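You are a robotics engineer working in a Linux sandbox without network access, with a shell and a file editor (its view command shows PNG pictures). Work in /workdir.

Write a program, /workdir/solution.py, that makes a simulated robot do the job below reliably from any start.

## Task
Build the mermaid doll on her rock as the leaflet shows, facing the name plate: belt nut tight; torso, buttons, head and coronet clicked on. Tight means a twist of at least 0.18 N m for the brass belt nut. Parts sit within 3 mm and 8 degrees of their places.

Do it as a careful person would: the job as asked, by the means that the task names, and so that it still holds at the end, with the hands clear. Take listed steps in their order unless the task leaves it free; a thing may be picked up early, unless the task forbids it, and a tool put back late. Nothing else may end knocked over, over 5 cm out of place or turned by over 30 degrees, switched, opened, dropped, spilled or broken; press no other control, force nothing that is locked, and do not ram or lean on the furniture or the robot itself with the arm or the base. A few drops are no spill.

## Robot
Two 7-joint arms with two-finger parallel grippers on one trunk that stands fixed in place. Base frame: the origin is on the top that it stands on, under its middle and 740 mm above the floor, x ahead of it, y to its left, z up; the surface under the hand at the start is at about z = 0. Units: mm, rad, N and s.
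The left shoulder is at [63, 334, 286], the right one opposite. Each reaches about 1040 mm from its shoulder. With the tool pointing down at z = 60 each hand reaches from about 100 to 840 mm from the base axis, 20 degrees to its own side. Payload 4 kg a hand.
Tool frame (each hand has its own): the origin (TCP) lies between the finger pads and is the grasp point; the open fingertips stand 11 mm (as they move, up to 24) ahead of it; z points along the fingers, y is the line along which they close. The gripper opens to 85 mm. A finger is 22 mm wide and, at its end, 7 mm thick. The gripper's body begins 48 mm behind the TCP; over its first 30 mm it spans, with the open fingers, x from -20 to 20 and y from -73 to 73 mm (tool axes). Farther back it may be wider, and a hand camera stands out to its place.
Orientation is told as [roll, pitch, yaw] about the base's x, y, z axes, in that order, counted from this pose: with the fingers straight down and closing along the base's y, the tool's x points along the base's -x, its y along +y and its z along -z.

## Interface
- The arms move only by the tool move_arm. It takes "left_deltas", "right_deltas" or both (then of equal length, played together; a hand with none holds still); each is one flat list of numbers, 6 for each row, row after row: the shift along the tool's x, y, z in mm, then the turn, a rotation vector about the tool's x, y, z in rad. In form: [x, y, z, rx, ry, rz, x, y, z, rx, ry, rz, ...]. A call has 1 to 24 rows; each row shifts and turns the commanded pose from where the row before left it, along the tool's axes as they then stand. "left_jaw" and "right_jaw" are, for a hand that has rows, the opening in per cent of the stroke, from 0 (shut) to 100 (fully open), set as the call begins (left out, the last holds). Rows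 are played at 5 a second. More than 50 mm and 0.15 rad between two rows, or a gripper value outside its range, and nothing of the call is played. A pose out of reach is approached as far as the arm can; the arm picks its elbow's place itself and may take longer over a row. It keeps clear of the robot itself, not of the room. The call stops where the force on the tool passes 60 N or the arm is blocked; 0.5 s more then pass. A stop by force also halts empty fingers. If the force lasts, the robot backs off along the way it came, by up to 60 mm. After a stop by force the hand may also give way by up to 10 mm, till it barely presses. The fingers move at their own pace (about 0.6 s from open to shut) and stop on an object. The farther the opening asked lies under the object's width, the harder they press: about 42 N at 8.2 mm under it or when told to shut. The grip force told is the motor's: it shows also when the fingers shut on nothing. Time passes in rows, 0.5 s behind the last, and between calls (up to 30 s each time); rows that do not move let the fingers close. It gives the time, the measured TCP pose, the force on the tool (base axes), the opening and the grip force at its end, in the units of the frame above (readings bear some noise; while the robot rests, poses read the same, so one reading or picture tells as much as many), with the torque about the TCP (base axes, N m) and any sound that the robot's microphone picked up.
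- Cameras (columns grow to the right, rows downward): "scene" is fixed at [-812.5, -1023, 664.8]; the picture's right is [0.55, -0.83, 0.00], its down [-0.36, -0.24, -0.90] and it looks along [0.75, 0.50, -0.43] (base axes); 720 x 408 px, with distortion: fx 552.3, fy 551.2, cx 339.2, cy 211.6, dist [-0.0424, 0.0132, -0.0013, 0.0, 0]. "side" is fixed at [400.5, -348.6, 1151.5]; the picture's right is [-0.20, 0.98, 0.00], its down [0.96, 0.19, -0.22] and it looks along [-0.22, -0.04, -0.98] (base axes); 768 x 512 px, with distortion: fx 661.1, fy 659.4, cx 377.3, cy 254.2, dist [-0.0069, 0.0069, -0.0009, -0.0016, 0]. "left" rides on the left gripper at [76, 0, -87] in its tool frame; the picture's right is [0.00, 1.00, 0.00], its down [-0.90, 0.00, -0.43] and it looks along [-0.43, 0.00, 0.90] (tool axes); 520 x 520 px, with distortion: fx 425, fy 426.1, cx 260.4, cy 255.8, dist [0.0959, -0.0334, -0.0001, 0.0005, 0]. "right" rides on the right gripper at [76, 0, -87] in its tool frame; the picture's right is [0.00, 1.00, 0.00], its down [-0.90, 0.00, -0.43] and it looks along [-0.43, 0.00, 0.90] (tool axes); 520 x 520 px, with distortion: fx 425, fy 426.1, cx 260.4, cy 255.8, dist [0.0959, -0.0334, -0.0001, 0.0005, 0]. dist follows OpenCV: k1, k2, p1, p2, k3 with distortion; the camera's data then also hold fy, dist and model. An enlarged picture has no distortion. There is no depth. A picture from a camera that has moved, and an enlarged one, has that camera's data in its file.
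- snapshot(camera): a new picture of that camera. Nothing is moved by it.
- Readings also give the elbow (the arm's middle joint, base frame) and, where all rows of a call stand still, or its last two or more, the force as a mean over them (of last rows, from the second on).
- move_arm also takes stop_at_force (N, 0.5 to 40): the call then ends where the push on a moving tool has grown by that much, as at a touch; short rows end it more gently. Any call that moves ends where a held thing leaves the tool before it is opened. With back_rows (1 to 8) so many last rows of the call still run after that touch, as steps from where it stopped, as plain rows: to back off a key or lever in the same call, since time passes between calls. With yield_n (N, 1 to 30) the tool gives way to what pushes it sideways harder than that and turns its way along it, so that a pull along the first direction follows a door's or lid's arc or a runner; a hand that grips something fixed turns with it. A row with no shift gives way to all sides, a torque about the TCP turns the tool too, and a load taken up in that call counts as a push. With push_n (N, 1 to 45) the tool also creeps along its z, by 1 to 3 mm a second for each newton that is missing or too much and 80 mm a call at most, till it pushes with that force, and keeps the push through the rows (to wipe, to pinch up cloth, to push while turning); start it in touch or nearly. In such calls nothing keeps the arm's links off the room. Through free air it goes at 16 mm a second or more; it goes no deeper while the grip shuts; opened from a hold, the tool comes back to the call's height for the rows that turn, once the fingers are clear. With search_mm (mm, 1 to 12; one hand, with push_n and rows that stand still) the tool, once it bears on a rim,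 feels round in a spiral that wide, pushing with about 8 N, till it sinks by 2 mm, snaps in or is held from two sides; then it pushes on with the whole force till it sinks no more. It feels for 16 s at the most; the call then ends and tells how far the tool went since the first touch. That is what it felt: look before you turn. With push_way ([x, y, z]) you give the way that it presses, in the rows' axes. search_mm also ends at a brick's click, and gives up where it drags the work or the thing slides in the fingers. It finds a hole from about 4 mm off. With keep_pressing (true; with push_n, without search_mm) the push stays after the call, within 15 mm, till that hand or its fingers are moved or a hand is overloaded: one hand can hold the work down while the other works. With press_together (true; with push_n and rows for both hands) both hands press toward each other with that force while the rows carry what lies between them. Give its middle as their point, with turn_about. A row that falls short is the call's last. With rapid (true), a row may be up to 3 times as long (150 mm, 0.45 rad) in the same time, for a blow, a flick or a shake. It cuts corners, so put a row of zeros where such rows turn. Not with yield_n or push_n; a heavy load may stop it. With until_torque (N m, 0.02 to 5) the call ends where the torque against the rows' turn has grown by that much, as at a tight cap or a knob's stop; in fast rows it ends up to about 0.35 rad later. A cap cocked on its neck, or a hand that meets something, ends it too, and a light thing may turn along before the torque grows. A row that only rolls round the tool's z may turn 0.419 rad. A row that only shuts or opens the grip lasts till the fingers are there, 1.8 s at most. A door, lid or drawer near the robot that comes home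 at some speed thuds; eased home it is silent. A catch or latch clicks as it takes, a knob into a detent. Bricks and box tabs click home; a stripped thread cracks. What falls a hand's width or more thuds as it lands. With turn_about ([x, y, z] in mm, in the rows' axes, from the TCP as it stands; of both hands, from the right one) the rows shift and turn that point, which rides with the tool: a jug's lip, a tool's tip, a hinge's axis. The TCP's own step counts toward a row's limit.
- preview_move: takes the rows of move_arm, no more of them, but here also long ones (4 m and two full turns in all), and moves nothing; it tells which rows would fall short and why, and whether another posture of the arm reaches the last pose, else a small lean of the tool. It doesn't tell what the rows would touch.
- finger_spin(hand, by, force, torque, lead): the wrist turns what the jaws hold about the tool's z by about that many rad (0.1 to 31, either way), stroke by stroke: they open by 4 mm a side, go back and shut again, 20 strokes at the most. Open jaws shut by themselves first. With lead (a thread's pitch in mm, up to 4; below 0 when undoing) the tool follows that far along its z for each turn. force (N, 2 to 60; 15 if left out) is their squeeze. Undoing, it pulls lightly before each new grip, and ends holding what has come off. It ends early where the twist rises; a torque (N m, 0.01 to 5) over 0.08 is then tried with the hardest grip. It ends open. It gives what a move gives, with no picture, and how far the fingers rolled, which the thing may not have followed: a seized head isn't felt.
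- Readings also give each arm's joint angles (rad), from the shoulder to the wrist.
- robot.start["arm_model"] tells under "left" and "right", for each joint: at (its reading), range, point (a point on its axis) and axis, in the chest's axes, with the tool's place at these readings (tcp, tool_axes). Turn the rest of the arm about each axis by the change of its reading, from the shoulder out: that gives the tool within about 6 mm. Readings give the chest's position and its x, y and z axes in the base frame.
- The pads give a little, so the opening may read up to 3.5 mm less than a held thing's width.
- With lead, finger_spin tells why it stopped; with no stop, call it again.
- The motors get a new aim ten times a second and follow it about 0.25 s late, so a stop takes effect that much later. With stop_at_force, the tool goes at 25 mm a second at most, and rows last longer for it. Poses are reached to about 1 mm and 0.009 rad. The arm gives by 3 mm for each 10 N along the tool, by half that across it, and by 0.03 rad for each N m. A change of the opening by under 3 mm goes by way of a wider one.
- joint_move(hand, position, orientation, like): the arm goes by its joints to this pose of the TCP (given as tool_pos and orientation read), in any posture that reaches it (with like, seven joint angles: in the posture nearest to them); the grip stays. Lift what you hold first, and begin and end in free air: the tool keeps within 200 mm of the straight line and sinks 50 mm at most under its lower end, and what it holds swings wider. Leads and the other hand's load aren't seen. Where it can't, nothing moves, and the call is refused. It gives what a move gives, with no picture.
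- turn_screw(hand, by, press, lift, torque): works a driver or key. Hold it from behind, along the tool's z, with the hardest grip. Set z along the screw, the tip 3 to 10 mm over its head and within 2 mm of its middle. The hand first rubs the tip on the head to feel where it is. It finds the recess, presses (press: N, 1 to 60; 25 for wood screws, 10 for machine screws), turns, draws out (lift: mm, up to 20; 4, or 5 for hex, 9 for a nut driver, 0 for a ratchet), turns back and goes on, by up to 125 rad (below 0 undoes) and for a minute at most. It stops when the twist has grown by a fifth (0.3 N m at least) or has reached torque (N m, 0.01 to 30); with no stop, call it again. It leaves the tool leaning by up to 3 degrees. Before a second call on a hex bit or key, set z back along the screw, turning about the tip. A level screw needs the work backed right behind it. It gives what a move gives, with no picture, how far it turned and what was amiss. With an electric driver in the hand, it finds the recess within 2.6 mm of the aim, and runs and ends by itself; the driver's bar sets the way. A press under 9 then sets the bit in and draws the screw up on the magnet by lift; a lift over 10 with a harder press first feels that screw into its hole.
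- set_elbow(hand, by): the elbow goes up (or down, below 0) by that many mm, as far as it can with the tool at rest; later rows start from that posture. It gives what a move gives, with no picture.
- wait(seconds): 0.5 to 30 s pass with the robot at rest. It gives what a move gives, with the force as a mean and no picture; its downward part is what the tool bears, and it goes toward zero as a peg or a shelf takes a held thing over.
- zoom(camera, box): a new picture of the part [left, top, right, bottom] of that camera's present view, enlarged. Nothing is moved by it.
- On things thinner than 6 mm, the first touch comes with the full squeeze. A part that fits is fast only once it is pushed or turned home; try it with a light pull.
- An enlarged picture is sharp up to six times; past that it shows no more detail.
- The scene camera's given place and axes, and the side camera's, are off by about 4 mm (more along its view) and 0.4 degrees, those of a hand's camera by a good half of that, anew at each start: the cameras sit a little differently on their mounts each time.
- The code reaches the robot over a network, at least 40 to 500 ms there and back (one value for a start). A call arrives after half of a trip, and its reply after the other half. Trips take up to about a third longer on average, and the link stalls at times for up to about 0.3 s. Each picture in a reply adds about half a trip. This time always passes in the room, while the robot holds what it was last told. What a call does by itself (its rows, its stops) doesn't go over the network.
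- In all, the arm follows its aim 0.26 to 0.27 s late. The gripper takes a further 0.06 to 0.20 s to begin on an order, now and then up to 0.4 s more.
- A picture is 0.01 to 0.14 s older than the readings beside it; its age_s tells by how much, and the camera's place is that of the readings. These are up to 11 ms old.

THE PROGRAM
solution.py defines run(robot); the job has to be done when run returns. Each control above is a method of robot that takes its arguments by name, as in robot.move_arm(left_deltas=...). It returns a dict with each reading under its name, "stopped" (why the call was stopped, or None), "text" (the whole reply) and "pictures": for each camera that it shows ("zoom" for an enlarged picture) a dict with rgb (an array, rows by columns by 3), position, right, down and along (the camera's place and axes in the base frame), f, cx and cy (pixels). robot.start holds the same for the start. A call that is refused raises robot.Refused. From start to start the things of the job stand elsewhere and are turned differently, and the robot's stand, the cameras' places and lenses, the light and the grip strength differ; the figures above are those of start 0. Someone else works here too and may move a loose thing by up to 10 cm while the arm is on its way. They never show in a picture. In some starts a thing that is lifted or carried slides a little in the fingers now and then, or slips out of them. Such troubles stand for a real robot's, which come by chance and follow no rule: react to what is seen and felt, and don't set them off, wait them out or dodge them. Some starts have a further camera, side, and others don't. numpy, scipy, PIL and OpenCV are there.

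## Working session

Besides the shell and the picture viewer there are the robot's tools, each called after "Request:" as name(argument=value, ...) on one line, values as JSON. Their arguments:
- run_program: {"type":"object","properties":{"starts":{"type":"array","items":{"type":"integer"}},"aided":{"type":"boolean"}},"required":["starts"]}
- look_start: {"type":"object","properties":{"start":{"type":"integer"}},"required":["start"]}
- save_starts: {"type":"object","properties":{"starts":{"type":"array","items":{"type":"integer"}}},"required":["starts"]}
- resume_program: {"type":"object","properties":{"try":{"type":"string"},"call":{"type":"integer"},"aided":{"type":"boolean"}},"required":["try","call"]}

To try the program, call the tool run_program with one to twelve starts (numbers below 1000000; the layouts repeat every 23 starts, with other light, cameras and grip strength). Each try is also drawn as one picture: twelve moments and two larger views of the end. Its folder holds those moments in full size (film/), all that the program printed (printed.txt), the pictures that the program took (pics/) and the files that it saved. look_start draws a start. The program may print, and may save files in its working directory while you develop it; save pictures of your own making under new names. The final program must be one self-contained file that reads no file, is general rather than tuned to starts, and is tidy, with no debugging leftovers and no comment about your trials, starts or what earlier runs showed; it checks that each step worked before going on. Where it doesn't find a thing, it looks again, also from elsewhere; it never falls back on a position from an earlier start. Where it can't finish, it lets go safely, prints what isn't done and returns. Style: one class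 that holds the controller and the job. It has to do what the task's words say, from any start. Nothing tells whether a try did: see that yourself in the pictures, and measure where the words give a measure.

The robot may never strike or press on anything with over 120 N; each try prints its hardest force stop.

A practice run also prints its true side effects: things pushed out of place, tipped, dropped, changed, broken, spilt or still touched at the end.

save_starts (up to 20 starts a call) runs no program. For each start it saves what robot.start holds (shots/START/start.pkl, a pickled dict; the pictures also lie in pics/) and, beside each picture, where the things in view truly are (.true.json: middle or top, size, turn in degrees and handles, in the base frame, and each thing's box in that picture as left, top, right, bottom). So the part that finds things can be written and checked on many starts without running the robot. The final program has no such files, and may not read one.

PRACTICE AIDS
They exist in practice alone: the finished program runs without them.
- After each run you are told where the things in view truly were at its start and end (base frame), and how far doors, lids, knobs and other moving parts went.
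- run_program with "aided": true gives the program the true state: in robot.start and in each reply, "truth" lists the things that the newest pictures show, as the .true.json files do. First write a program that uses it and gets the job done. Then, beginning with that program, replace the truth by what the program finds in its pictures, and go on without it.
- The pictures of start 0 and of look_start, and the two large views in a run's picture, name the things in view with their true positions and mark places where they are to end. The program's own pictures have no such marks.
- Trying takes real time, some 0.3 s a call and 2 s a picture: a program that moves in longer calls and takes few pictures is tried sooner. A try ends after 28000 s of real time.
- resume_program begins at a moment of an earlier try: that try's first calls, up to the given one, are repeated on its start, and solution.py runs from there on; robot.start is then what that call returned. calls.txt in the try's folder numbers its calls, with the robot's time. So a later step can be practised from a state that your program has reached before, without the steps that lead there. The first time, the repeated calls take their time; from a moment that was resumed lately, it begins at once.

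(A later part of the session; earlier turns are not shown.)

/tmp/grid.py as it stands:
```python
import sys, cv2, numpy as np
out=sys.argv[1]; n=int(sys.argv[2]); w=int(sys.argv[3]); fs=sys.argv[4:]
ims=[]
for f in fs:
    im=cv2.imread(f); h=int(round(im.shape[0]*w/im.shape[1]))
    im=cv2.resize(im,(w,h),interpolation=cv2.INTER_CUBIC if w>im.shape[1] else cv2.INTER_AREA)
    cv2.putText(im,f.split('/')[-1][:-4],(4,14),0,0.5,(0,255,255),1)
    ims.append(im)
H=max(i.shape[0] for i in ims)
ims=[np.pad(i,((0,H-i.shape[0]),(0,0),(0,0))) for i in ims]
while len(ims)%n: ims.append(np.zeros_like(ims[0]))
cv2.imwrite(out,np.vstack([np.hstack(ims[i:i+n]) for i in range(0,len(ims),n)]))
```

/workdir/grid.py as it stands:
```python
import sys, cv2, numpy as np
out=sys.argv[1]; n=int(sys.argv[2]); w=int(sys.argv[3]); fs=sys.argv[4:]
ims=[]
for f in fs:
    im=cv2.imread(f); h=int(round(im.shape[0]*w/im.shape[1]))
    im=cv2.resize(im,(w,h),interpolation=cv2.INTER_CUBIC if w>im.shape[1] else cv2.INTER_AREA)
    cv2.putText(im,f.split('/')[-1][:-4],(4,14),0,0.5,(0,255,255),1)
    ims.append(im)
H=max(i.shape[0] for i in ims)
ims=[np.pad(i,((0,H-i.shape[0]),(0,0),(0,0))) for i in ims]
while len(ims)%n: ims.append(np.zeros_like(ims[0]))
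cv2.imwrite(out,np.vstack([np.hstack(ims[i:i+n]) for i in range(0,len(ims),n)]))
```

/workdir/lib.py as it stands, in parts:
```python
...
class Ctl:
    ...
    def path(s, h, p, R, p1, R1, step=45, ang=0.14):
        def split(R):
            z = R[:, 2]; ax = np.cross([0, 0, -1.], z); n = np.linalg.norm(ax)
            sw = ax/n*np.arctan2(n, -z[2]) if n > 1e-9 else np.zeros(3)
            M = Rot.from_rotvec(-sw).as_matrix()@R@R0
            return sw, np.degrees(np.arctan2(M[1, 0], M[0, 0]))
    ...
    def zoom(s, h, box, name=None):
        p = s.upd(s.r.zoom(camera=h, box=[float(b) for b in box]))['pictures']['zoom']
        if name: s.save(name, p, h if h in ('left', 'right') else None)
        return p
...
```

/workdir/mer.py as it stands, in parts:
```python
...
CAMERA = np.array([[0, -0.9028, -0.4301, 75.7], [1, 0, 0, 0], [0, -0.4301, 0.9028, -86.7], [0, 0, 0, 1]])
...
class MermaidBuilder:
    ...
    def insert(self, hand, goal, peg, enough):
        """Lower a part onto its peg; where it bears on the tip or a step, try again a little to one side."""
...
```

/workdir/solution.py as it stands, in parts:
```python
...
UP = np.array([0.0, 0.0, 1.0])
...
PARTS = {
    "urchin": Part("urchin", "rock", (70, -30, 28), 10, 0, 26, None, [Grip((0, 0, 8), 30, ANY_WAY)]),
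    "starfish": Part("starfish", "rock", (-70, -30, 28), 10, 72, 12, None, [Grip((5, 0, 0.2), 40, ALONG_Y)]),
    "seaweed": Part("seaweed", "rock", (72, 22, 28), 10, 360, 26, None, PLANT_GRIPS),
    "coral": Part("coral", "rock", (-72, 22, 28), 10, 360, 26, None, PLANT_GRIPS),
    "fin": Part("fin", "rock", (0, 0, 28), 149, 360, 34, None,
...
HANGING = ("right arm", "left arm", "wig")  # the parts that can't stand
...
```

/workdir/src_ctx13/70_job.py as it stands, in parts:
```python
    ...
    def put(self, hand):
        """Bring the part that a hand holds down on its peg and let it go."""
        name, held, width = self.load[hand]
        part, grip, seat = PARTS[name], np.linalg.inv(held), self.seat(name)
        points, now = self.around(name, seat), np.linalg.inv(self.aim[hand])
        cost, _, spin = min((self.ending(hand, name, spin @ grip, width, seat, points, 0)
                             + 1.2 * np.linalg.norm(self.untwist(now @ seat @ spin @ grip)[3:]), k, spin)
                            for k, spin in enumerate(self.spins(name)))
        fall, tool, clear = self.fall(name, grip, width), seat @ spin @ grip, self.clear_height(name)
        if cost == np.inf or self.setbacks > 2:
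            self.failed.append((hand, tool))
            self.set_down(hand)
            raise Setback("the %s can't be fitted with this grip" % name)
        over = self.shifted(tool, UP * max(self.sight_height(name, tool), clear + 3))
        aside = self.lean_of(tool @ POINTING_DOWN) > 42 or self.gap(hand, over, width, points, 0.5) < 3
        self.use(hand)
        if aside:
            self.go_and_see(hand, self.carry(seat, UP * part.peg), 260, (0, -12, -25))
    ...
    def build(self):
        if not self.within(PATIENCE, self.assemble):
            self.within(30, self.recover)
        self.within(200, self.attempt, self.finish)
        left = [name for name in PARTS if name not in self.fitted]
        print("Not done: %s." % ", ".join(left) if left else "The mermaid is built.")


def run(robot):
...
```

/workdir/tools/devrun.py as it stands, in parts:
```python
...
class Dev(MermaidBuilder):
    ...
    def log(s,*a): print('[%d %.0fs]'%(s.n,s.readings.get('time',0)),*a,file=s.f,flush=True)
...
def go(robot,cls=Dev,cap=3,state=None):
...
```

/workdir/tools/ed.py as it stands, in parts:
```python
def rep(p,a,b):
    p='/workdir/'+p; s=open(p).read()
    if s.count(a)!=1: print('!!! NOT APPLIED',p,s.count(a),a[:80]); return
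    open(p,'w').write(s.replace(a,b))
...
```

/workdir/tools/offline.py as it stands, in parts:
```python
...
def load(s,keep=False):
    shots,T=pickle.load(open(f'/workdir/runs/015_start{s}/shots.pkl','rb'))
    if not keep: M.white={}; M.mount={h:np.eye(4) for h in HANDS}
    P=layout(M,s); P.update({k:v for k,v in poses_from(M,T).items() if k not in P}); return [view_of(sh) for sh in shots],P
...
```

View /tmp/g.png

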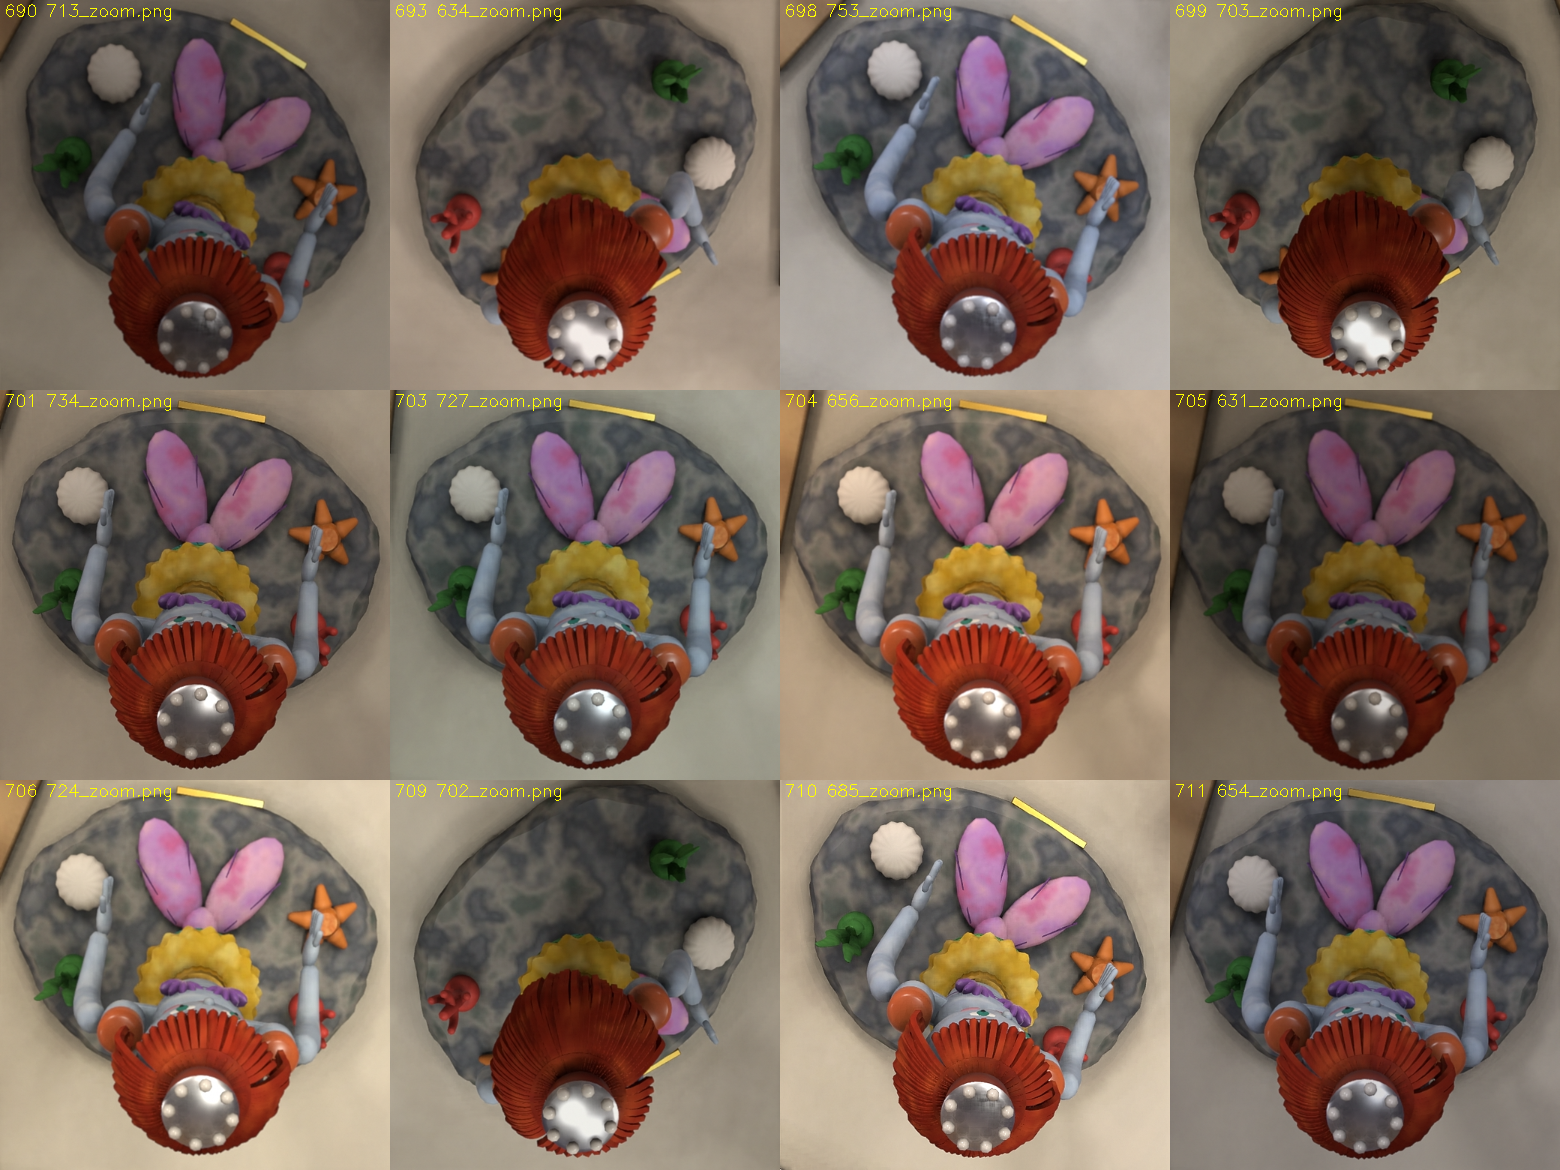

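View /workdir/runs/031_start703/film.png

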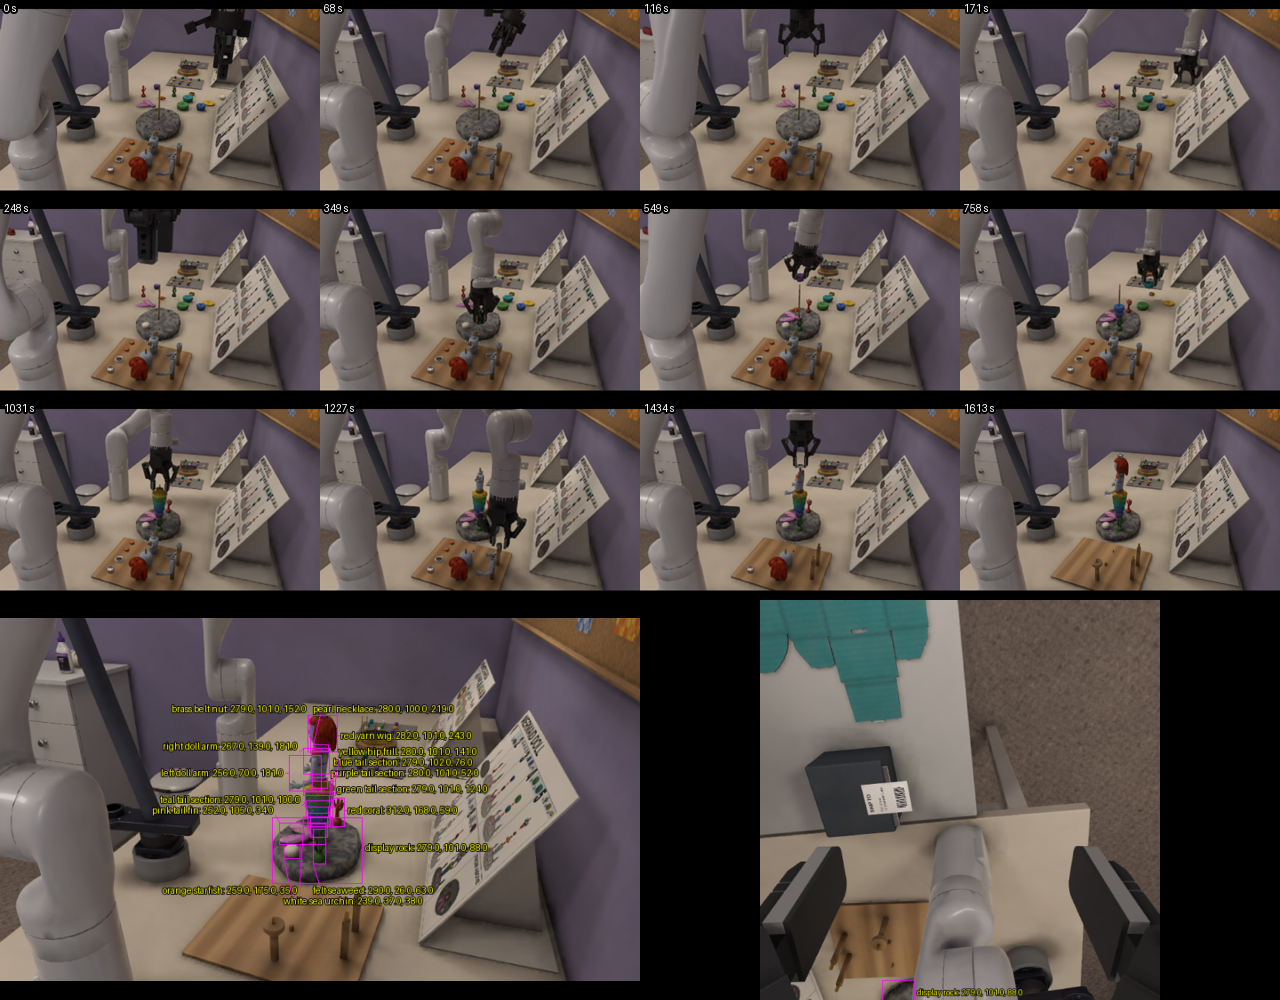

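```bash
cd /workdir; python3 - <<'E'
import re,glob
for d in sorted(glob.glob('runs/031_start*')):
    L=[l.split() for l in open(d+'/calls.txt')]
    s=''.join({'move_arm':'m','zoom':'z','joint_move':'J','snapshot':'S','finger_spin':'F'}.get(l[3],'?') for l in L)
    runs=[(m.start()+1,len(m[0])//3) for m in re.finditer(r'(zmm){4,}',s)]
    print(d[-3:],len(L),'F',s.count('F'),'at',s.index('F'),'pecks',runs)
E
sed -n '1,3p;480,484p' runs/031_start698/calls.txt; ls runs/031_start698/pics/*.png | sed 's/.*\///; s/_zoom.png//' | tr '\n' ' ' | tail -c 520
```

```text
690 659 F 3 at 412 pecks [(459, 6)]
693 585 F 3 at 353 pecks []
698 697 F 3 at 422 pecks [(472, 9), (505, 7)]
699 651 F 3 at 422 pecks [(329, 6)]
701 683 F 3 at 435 pecks [(280, 4)]
703 675 F 3 at 445 pecks [(270, 17)]
704 605 F 3 at 377 pecks []
705 584 F 3 at 354 pecks []
706 670 F 3 at 423 pecks [(382, 4), (477, 4)]
709 650 F 3 at 413 pecks []
710 632 F 3 at 397 pecks []
711 604 F 3 at 364 pecks []
1 4.1 s move_arm
2 6.6 s move_arm
3 6.7 s snapshot
480 1108.4 s move_arm
481 1108.6 s zoom
482 1111.0 s move_arm
483 1112.4 s move_arm
484 1112.5 s zoom
387 388 390 392 395 399 400 402 404 411 412 414 416 419 425 426 428 430 437 438 443 445 448 454 455 457 459 465 466 482 483 488 490 493 497 498 500 502 507 508 510 512 516 520 521 523 525 528 531 534 537 540 543 546 549 554 555 557 559 562 565 568 571 574 577 582 583 585 587 590 595 596 598 600 605 606 610 612 615 619 620 622 624 629 630 637 639 642 646 647 649 651 656 657 659 661 664 668 669 671 673 679 680 682 684 687 691 692 694 696 702 703 708 710 713 717 718 721 723 728 729 734 736 739 743 744 746 748 753 754 
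```

```bash
cd /workdir; P=runs/031_start698/pics; python3 grid.py /tmp/g.png 5 300 $(for k in 516 520 521 523 525 528 534 540 549 554 555 557 559 562 577; do echo $P/${k}_zoom.png; done)
```

```text
(no output)
```

View /tmp/g.png

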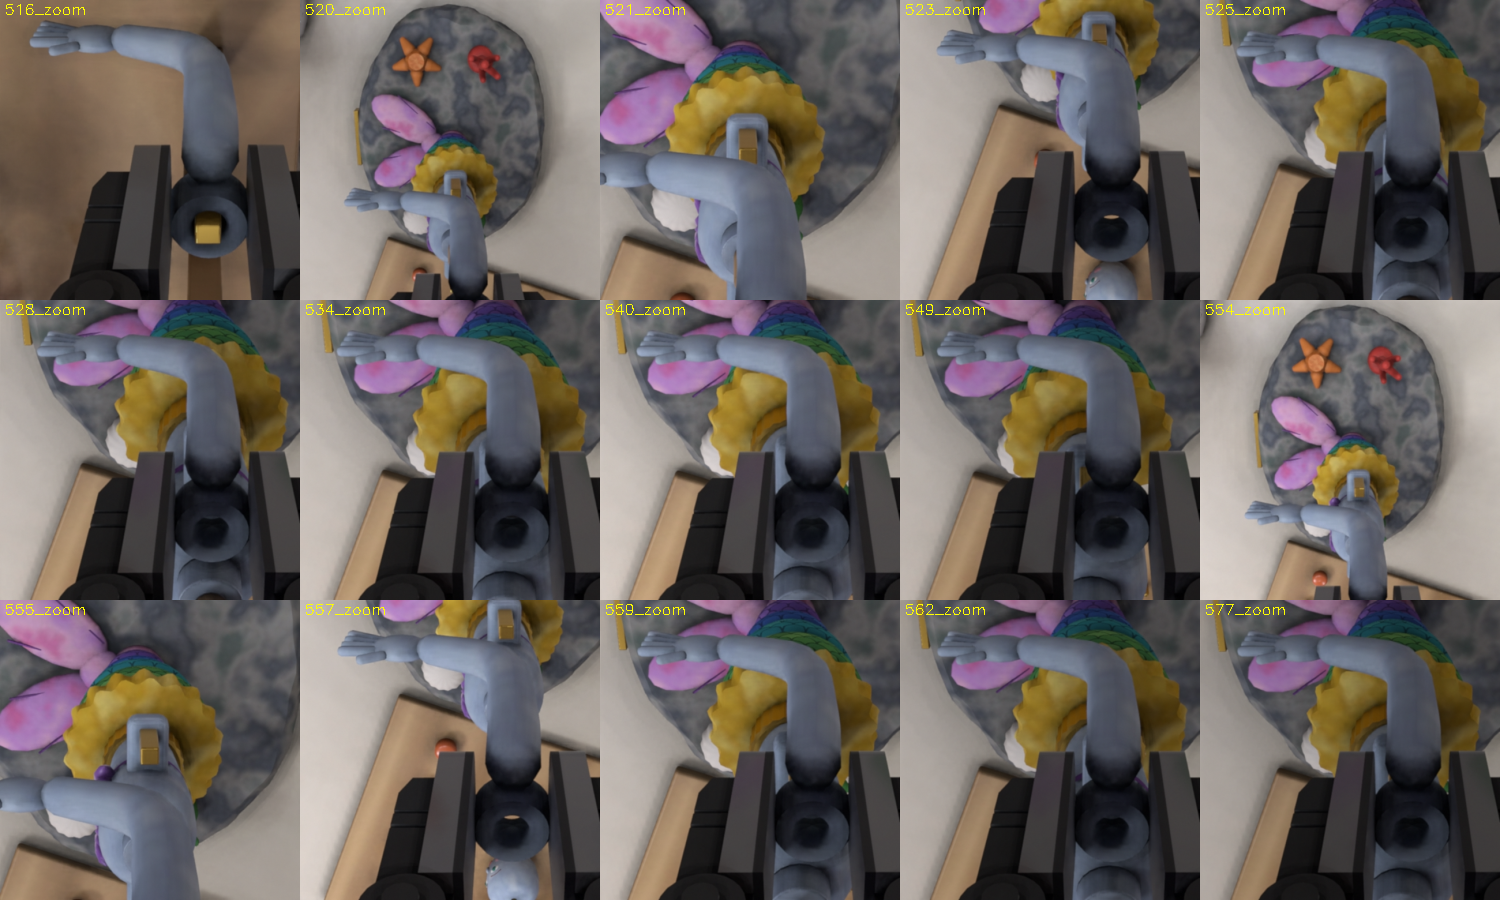

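```bash
cd /workdir; cat > /tmp/tr.py <<'E'
import sys,json,glob,re; sys.path.insert(0,'/workdir')
import numpy as np
from mer import *
np.set_printoptions(precision=1,suppress=True)
def tools(run):
    d='/workdir/runs/'+run; L=[l.split() for l in open(d+'/calls.txt')]
    calls=[int(l[0]) for l in L if l[3]=='zoom']; fs=sorted(glob.glob(d+'/pics/*zoom.json')); out={}
    for c,f in zip(calls,fs):
        j=json.load(open(f)); j=j.get('camera',j) if isinstance(j.get('camera'),dict) else j
        P=np.eye(4); P[:3,:3]=np.c_[j['right'],j['down'],j['along']]; P[:3,3]=j['position']; out[c]=(f[-13:-10],P@np.linalg.inv(CAMERA))
    return out
if __name__=='__main__':
    T=tools(sys.argv[1]); print(sys.argv[1],' '.join('#%s%s'%(k,t[:3,3]) for c,(k,t) in T.items() if int(sys.argv[2])<=c<=int(sys.argv[3])))
E
python3 /tmp/tr.py 031_start698 470 526; python3 /tmp/tr.py 031_start690 457 478; python3 /tmp/tr.py 031_start703 268 322;  python3 /tmp/tr.py 031_start699 327 348; python3 /tmp/tr.py 031_start706 475 490
```

```text
031_start698 #523[ 213.4 -430.8  333.9] #525[ 212.5 -432.2  247.9] #528[ 212.1 -433.5  247.3] #531[ 214.9 -432.5  245.6] #534[ 214.1 -430.6  245.6] #537[ 214.1 -430.8  246.4] #540[ 214.3 -430.2  248.1] #543[ 217.6 -429.5  247.3] #546[ 214.7 -428.4  247.5] #549[ 217.7 -427.2  247.9] #554[ 211.1 -434.6  345.5] #555[ 211.  -434.5  345.5] #557[ 209.9 -434.1  334. ] #559[ 215.1 -430.2  247.8] #562[ 212.6 -431.8  245.3] #565[ 214.7 -432.   248.1] #568[ 214.9 -432.5  247.5] #571[ 215.5 -433.   247.6] #574[ 216.2 -430.8  247.4] #577[ 214.9 -431.2  245.6]
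031_start690 #508[ 211.1 -433.   333.1] #510[ 213.4 -434.8  248.7] #513[ 212.2 -435.2  245. ] #516[ 213.4 -435.6  246.5] #519[ 215.1 -434.6  245.4] #522[ 210.8 -433.1  245.2] #525[ 211.9 -434.7  244.1]
031_start703 #308[276.8 102.  222.8] #310[277.6 100.2 211.3] #313[277.5 100.5 208.4] #316[276.9 101.1 208.3] #319[277.1 101.  211.4] #322[278.3 102.3 210.7] #325[276.9 102.2 210.2] #329[275.9 102.1 210.5] #332[276.1 100.  186.6] #335[275.7 100.  186.1] #338[275.9  99.7 185.7] #341[276.6  99.4 186.6] #344[276.8  99.3 186.1] #348[275.7 100.4 185.9] #351[276.5 100.6 185.4] #354[276.8 100.4 186.1] #357[275.5 100.  177.8] #360[274.9 100.  167.8]
031_start699 #371[279.4 100.9 220.6] #373[279.4 103.3 212.6] #376[278.9 100.9 187.6] #379[278.4 100.6 179. ] #382[278.9 100.9 178.3] #385[279.6 101.3 179.3] #389[279.9 102.4 178.7]
031_start706 #529[284.3 130.2 332.7] #531[283.9 133.2 248.1] #534[284.4 132.  243.4] #537[284.6 132.6 244. ] #540[285.2 132.2 245.9]
```

```bash
cd /workdir; python3 - <<'E'
import re,glob
for d in sorted(glob.glob('runs/031_start*')):
    L=[l.split() for l in open(d+'/calls.txt')]
    s=''.join({'move_arm':'m','zoom':'z','joint_move':'J','snapshot':'S','finger_spin':'F'}.get(l[3],'?') for l in L)
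    k=s.rindex('F'); t=[float(l[1]) for l in L]
    print(d[-3:],'zz after nut',len(re.findall('zz',s[k:])),'before',len(re.findall('(?<![zS])zz(?!z)',s[:k])),'spin s',[round(t[i]-t[i-1]) for i in range(len(s)) if s[i]=='F'],'snapshots at',[round(t[i]) for i in range(len(s)) if s[i]=='S'])
E
```

```text
690 zz after nut 20 before 22 spin s [62, 72, 52] snapshots at [18, 43, 71, 83, 576]
693 zz after nut 19 before 23 spin s [64, 72, 41] snapshots at [37, 70, 87]
698 zz after nut 20 before 23 spin s [62, 72, 54] snapshots at [7, 32, 62, 74]
699 zz after nut 19 before 23 spin s [64, 73, 40] snapshots at [36, 68, 82, 154]
701 zz after nut 24 before 22 spin s [64, 72, 40] snapshots at [36, 67, 81, 649, 765]
703 zz after nut 19 before 23 spin s [65, 72, 40] snapshots at [38, 73, 93, 174, 901]
704 zz after nut 19 before 23 spin s [65, 73, 42] snapshots at [27, 62, 81]
705 zz after nut 19 before 23 spin s [65, 72, 40] snapshots at [34, 64, 77]
706 zz after nut 19 before 26 spin s [64, 72, 41] snapshots at [28, 62, 80, 260, 510]
709 zz after nut 20 before 22 spin s [65, 73, 49] snapshots at [36, 67, 82, 605]
710 zz after nut 19 before 22 spin s [62, 72, 52] snapshots at [18, 43, 72, 85]
711 zz after nut 19 before 23 spin s [65, 72, 40] snapshots at [28, 61, 78]
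```

```bash
cd /workdir; cat > /tmp/zz.py <<'E'
import sys; sys.path.insert(0,'/tmp')
from tr import *
import cv2
ims=[]
for r in sys.argv[1:]:
    d='/workdir/runs/'+r; L=[l.split() for l in open(d+'/calls.txt')]; T=tools(r)
    s=''.join({'move_arm':'m','zoom':'z','joint_move':'J','snapshot':'S','finger_spin':'F'}.get(l[3],'?') for l in L); k=s.rindex('F')
    print(r,re.sub('zz','ZZ ',s[k:]))
    for m in re.finditer('zz',s):
        if m.start()>k:
            n=T[m.start()+2][0]; im=cv2.resize(cv2.imread(f'{d}/pics/{n}_zoom.png'),(140,140),interpolation=cv2.INTER_AREA); cv2.putText(im,r[-3:]+' '+n,(2,12),0,0.42,(0,255,255),1); ims.append(im)
    ims+=[ims[0]*0]*(-len(ims)%12)
cv2.imwrite('/tmp/g.png',np.vstack([np.hstack(ims[i:i+12]) for i in range(0,len(ims),12)]))
E
python3 /tmp/zz.py 031_start701 031_start690 031_start709
```

```text
031_start701 FmmmJmZZ mZZ mZZ mZZ mZZ mZZ mzmzmmzmmmZZ mzmzmmmmmZZ mmJmzmzmmzmmmZZ mzmzmmmmZZ mmmzmzmmzmmmZZ mzmzmmzmmmmZZ mzmzmmzmmmZZ mzmzmmmmZZ mzmzmmzmmmZZ mzmzmmmmZZ mmJmzmzmmzmmmZZ mzmzmmmmZZ mzmzmmzmmmZZ mzmzmmmmmZZ mmJmzmzmmzmmmZZ mzmzmmmmZZ mmJmzmzmmzmmmZZ mzmzmmmmZZ mJJm
031_start690 FmmZZ mzmzmmzmmmZZ mzmzmmmmZZ mzmzmmzmmmZZ mzmzmmzmmzmmzmmzmmzmmmmZZ mmJmmmmmZZ mmJmzmzmmzmmmZZ mzmzmmmmZZ mmmzmzmmzmmmZZ mzmzmmmmZZ mmmzmzmmzmmmZZ mzmzmmmmZZ mzmzmmzmmmZZ mzmzmmmmZZ mzmzmmzmmmZZ mzmzmmmmmZZ mmJmzmzmmzmmmZZ mzmzmmmmZZ mmJmzmzmmzmmmZZ mzmzmmmmZZ m
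031_start709 FmmmJmZZ mmJmzmzmmzmmmZZ mzmzmmmmZZ mzmzmmzmmmZZ mzmzmmmmZZ mzmzmmzmmmZZ mzmzmmmmZZ mmJmzmzmmzmmmZZ mzmzmmmmZZ mmmzmzmmzmmmZZ mzmzmmmmZZ mzmzmmzmmmZZ mzmzmmmmZZ mmmmmZZ mzmzmmzmmmZZ mzmzmmmmmZZ mmJmzmzmmzmmmJmZZ mzmzmmmmZZ mmmzmzmmzmmmZZ mzmzmmmmZZ mJJm
```

View /tmp/g.png

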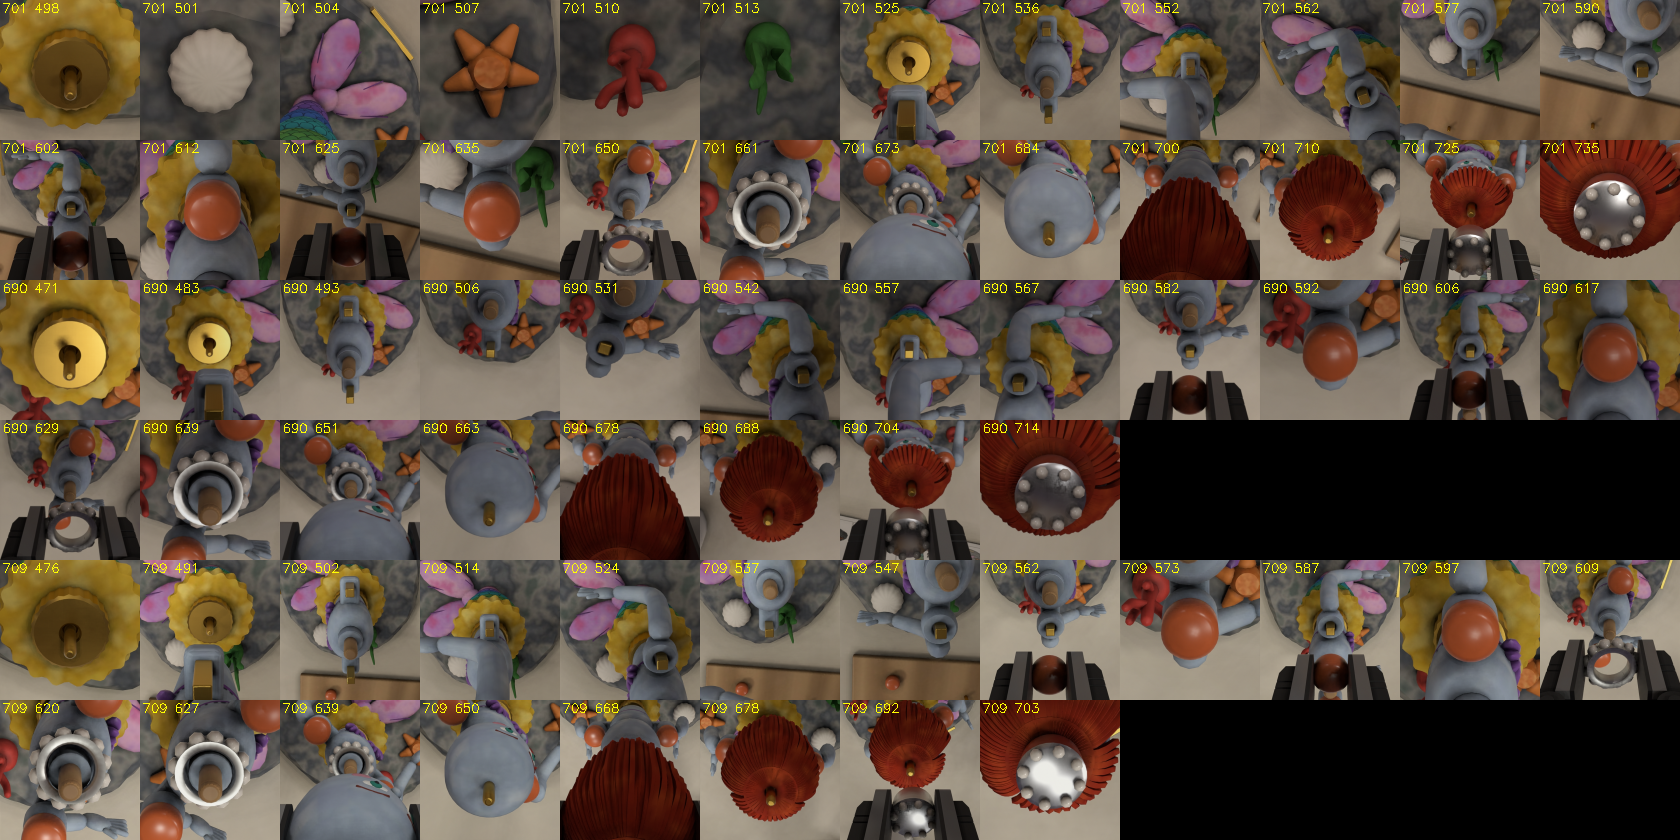

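```bash
cd /workdir/tools; cmp ../solution.py ../tidy_031.py && echo same; python3 - <<'E'
from ed import rep
rep('src/70_job.py','if cost == np.inf or self.setbacks > 2:','if cost == np.inf or self.setbacks > (4 if name in HANGING else 2):')
rep('src/70_job.py','''        left = [name for name in PARTS if name not in self.fitted]
''','''        left = [name for name in PARTS if name not in self.fitted]
        left += ["%s (in place, but not felt or heard to be fast)" % name
                 for name in self.fitted - self.fast if PARTS[name].fixing]
''')
E
cd ..; python3 build.py; cat tools/drop030.py; grep -n "SHORT" tools/exp2.py | head -3; grep -n "def " tools/devrun.py; grep -n -A12 "def see_load" tools/devrun.py
```

```text
same
import sys; sys.path.insert(0,'/workdir/tools')
from exp3 import *
Exp3.seed=50; Exp3.limit=1250
Exp3.plans={
 0:'torso! head wig! rarm? rbutton? coronet!',
 3:'torso? head wig! larm! lbutton! necklace!',
 9:'torso! head wig? rarm! rbutton! coronet!',
 21:'torso! rarm! larm? rbutton! lbutton? head wig?',
 20:'torso? head wig? larm? lbutton? rarm!',
 14:'torso? head? wig! rarm? larm! lbutton!',
 8:'urchin? starfish? seaweed? coral! fin? purple? blue! teal?',
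 16:'urchin! starfish! seaweed! coral? fin! purple! blue? green!',
 2:'fin! purple! blue? teal! green? frill! nut? urchin! starfish!',
 5:'urchin? starfish? fin? purple! blue teal! green! frill? nut?',
 10:'starfish! coral! fin purple? blue! teal? green? frill!',
 7:'urchin! seaweed? coral? fin! purple blue! teal! green? nut!',
}
def run(robot): go(robot,Exp3,cap=200)
9:SHORT={n.replace('right ','r').replace('left ','l').split()[0]:n for n in PARTS}
16:            name=SHORT[word.strip('!-')]; s.dropping=word.count('!'); s.only=word.endswith('-'); s.inspections=0; ok=False
12:    def __init__(s,robot):
17:    def log(s,*a): print('[%d %.0fs]'%(s.n,s.readings.get('time',0)),*a,file=s.f,flush=True)
18:    def call(s,control,**a):
26:    def make_view(s,hand,picture):
31:    def fit(s,*a,**k):
33:    def d(s,a,b): 
35:    def examine(s,hand,name,guess,doubt,turns):
37:    def recognise(s,hand,view,name):
40:    def calibrate(s,hand):
42:    def grasp(s,name,c,*a):
44:    def set_down(s,hand):
46:    def slide(s,name):
48:    def turn_part(s,name,t): s.log(' TURN_PART',name,'%.1f'%t); super().turn_part(name,t)
49:    def recognise_lying(s,hand,view,name):
52:    def told(s,name):
55:    def jaws(s,hand,o):
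57:    def travel(s,hand,goal,opening=None):
60:    def arrive(s,hand,goal,reply):
63:    def see_load(s,hand,free=False):
68:    def see_doll(s,hand,*w):
72:    def see_peg(s,hand,name):
74:    def lower(s,hand,goal,peg):
76:    def press(s,hand,name):
78:    def take_off(s,name): s.log(' TAKE_OFF',name); super().take_off(name)
79:    def push_down(s,name): s.log(' PUSH_DOWN',name); super().push_down(name)
80:    def turn_fin(s,t): s.log(' TURN_FIN %.1f'%t); super().turn_fin(t)
81:    def rake(s,name):
83:    def poke(s,*a,**k):
85:    def inspect(s,name):
89:    def add(s,name):
91:    def save(s,tag):
93:    def restore(s,path):
99:    def survey(s):
101:    def attempt(s,step,*a):
103:    def recover(s,*a):
106:    def search(s,*names):
110:    def snapshot(s,hand):
114:def go(robot,cls=Dev,cap=3,state=None):
125:    def build(s):
147:    def pictures(s):
154:    def inspect(s,name):
158:    def search(s,*names):
160:    def snapshot(s,hand):
63:    def see_load(s,hand,free=False):
64-        a=s.load[hand].pose; v=super().see_load(hand,free); b=s.load[hand].pose; T=v['tool']@b; n=s.load[hand].name
65-        e=np.r_[(b-a)[:3,3],np.degrees(s.untwist(b@np.linalg.inv(a))[3:])]
66-        rel=(T[:3,3]-s.seat(n)[:3,3]) if PARTS[n].host in s.poses and not free else ''
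67-        s.log(' load #%d'%s.k,'%.2f/%.2f'%tuple(s.scores[-2:]),e,'w %.1f'%s.opening(hand),'to seat',rel); return v
68-    def see_doll(s,hand,*w):
69-        a=s.poses['rock']
70-        try: super().see_doll(hand,*w)
71-        finally: s.log(' doll #%d %.2f'%(s.k,s.last.score),s.d(a,s.last.pose))
72-    def see_peg(s,hand,name):
73-        h=PARTS[name].host; a=s.poses[h]; super().see_peg(hand,name); s.log(' peg #%d'%s.k,np.array(s.scores[-2:])*100,s.d(a,s.poses[h]))
74-    def lower(s,hand,goal,peg):
75-        r=super().lower(hand,goal,peg); s.log(' lower left %.1f of %d'%(r,peg),'F',s.force(hand)); return r
```

```bash
cd /workdir; cat > tools/drop032.py <<'E'
import sys; sys.path.insert(0,'/workdir/tools')
from exp3 import *
import time
class Exp4(Exp3):
    seed=90; limit=1050; t_start=time.time()
    def call(s,control,**a):
        if time.time()-s.t_start>1620: s.log('REAL TIME UP'); raise SystemExit
        return super().call(control,**a)
Exp4.plans={
 0:'torso rarm? larm! rbutton? lbutton necklace? head wig coronet?',
 2:'torso? rarm larm? rbutton lbutton? necklace head? wig coronet!',
 22:'torso rarm! larm rbutton! lbutton necklace! head wig? coronet?',
 1:'torso rarm? larm? rbutton? lbutton necklace? head wig coronet?',
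 4:'torso! rarm larm! rbutton lbutton? necklace head wig! coronet',
 6:'torso rarm! larm? rbutton lbutton! necklace? head! wig coronet',
 12:'torso? rarm? larm rbutton? lbutton necklace! head wig? coronet',
 17:'torso rarm? larm! rbutton! lbutton? necklace head? wig coronet?',
 18:'urchin? starfish? seaweed? coral! fin? purple? blue teal?',
 8:'urchin! starfish? seaweed coral? fin? purple blue? green?',
 11:'urchin starfish! seaweed! coral fin! purple? blue? teal green? frill? nut?',
 19:'fin? purple blue teal? green? frill! nut! torso?',
}
def run(robot):
    try: go(robot,Exp4,cap=200)
    except SystemExit: print('time up')
E
cp tools/drop032.py solution.py; sed -n 114,123p tools/devrun.py; python3 -c "import solution"
```

```text
def go(robot,cls=Dev,cap=3,state=None):
    s=cls(robot); s.cap=cap
    try:
        if state: s.restore(state)
        s.build()
    except Quit: s.log('QUIT'); print('quit at',s.tag)
    except Exception: s.log(traceback.format_exc()); print(traceback.format_exc()[-400:])
    s.log('END real %.0f cpu %.0f'%(time.time()-s.t0,time.process_time()))

class Lenient(Dev):
```

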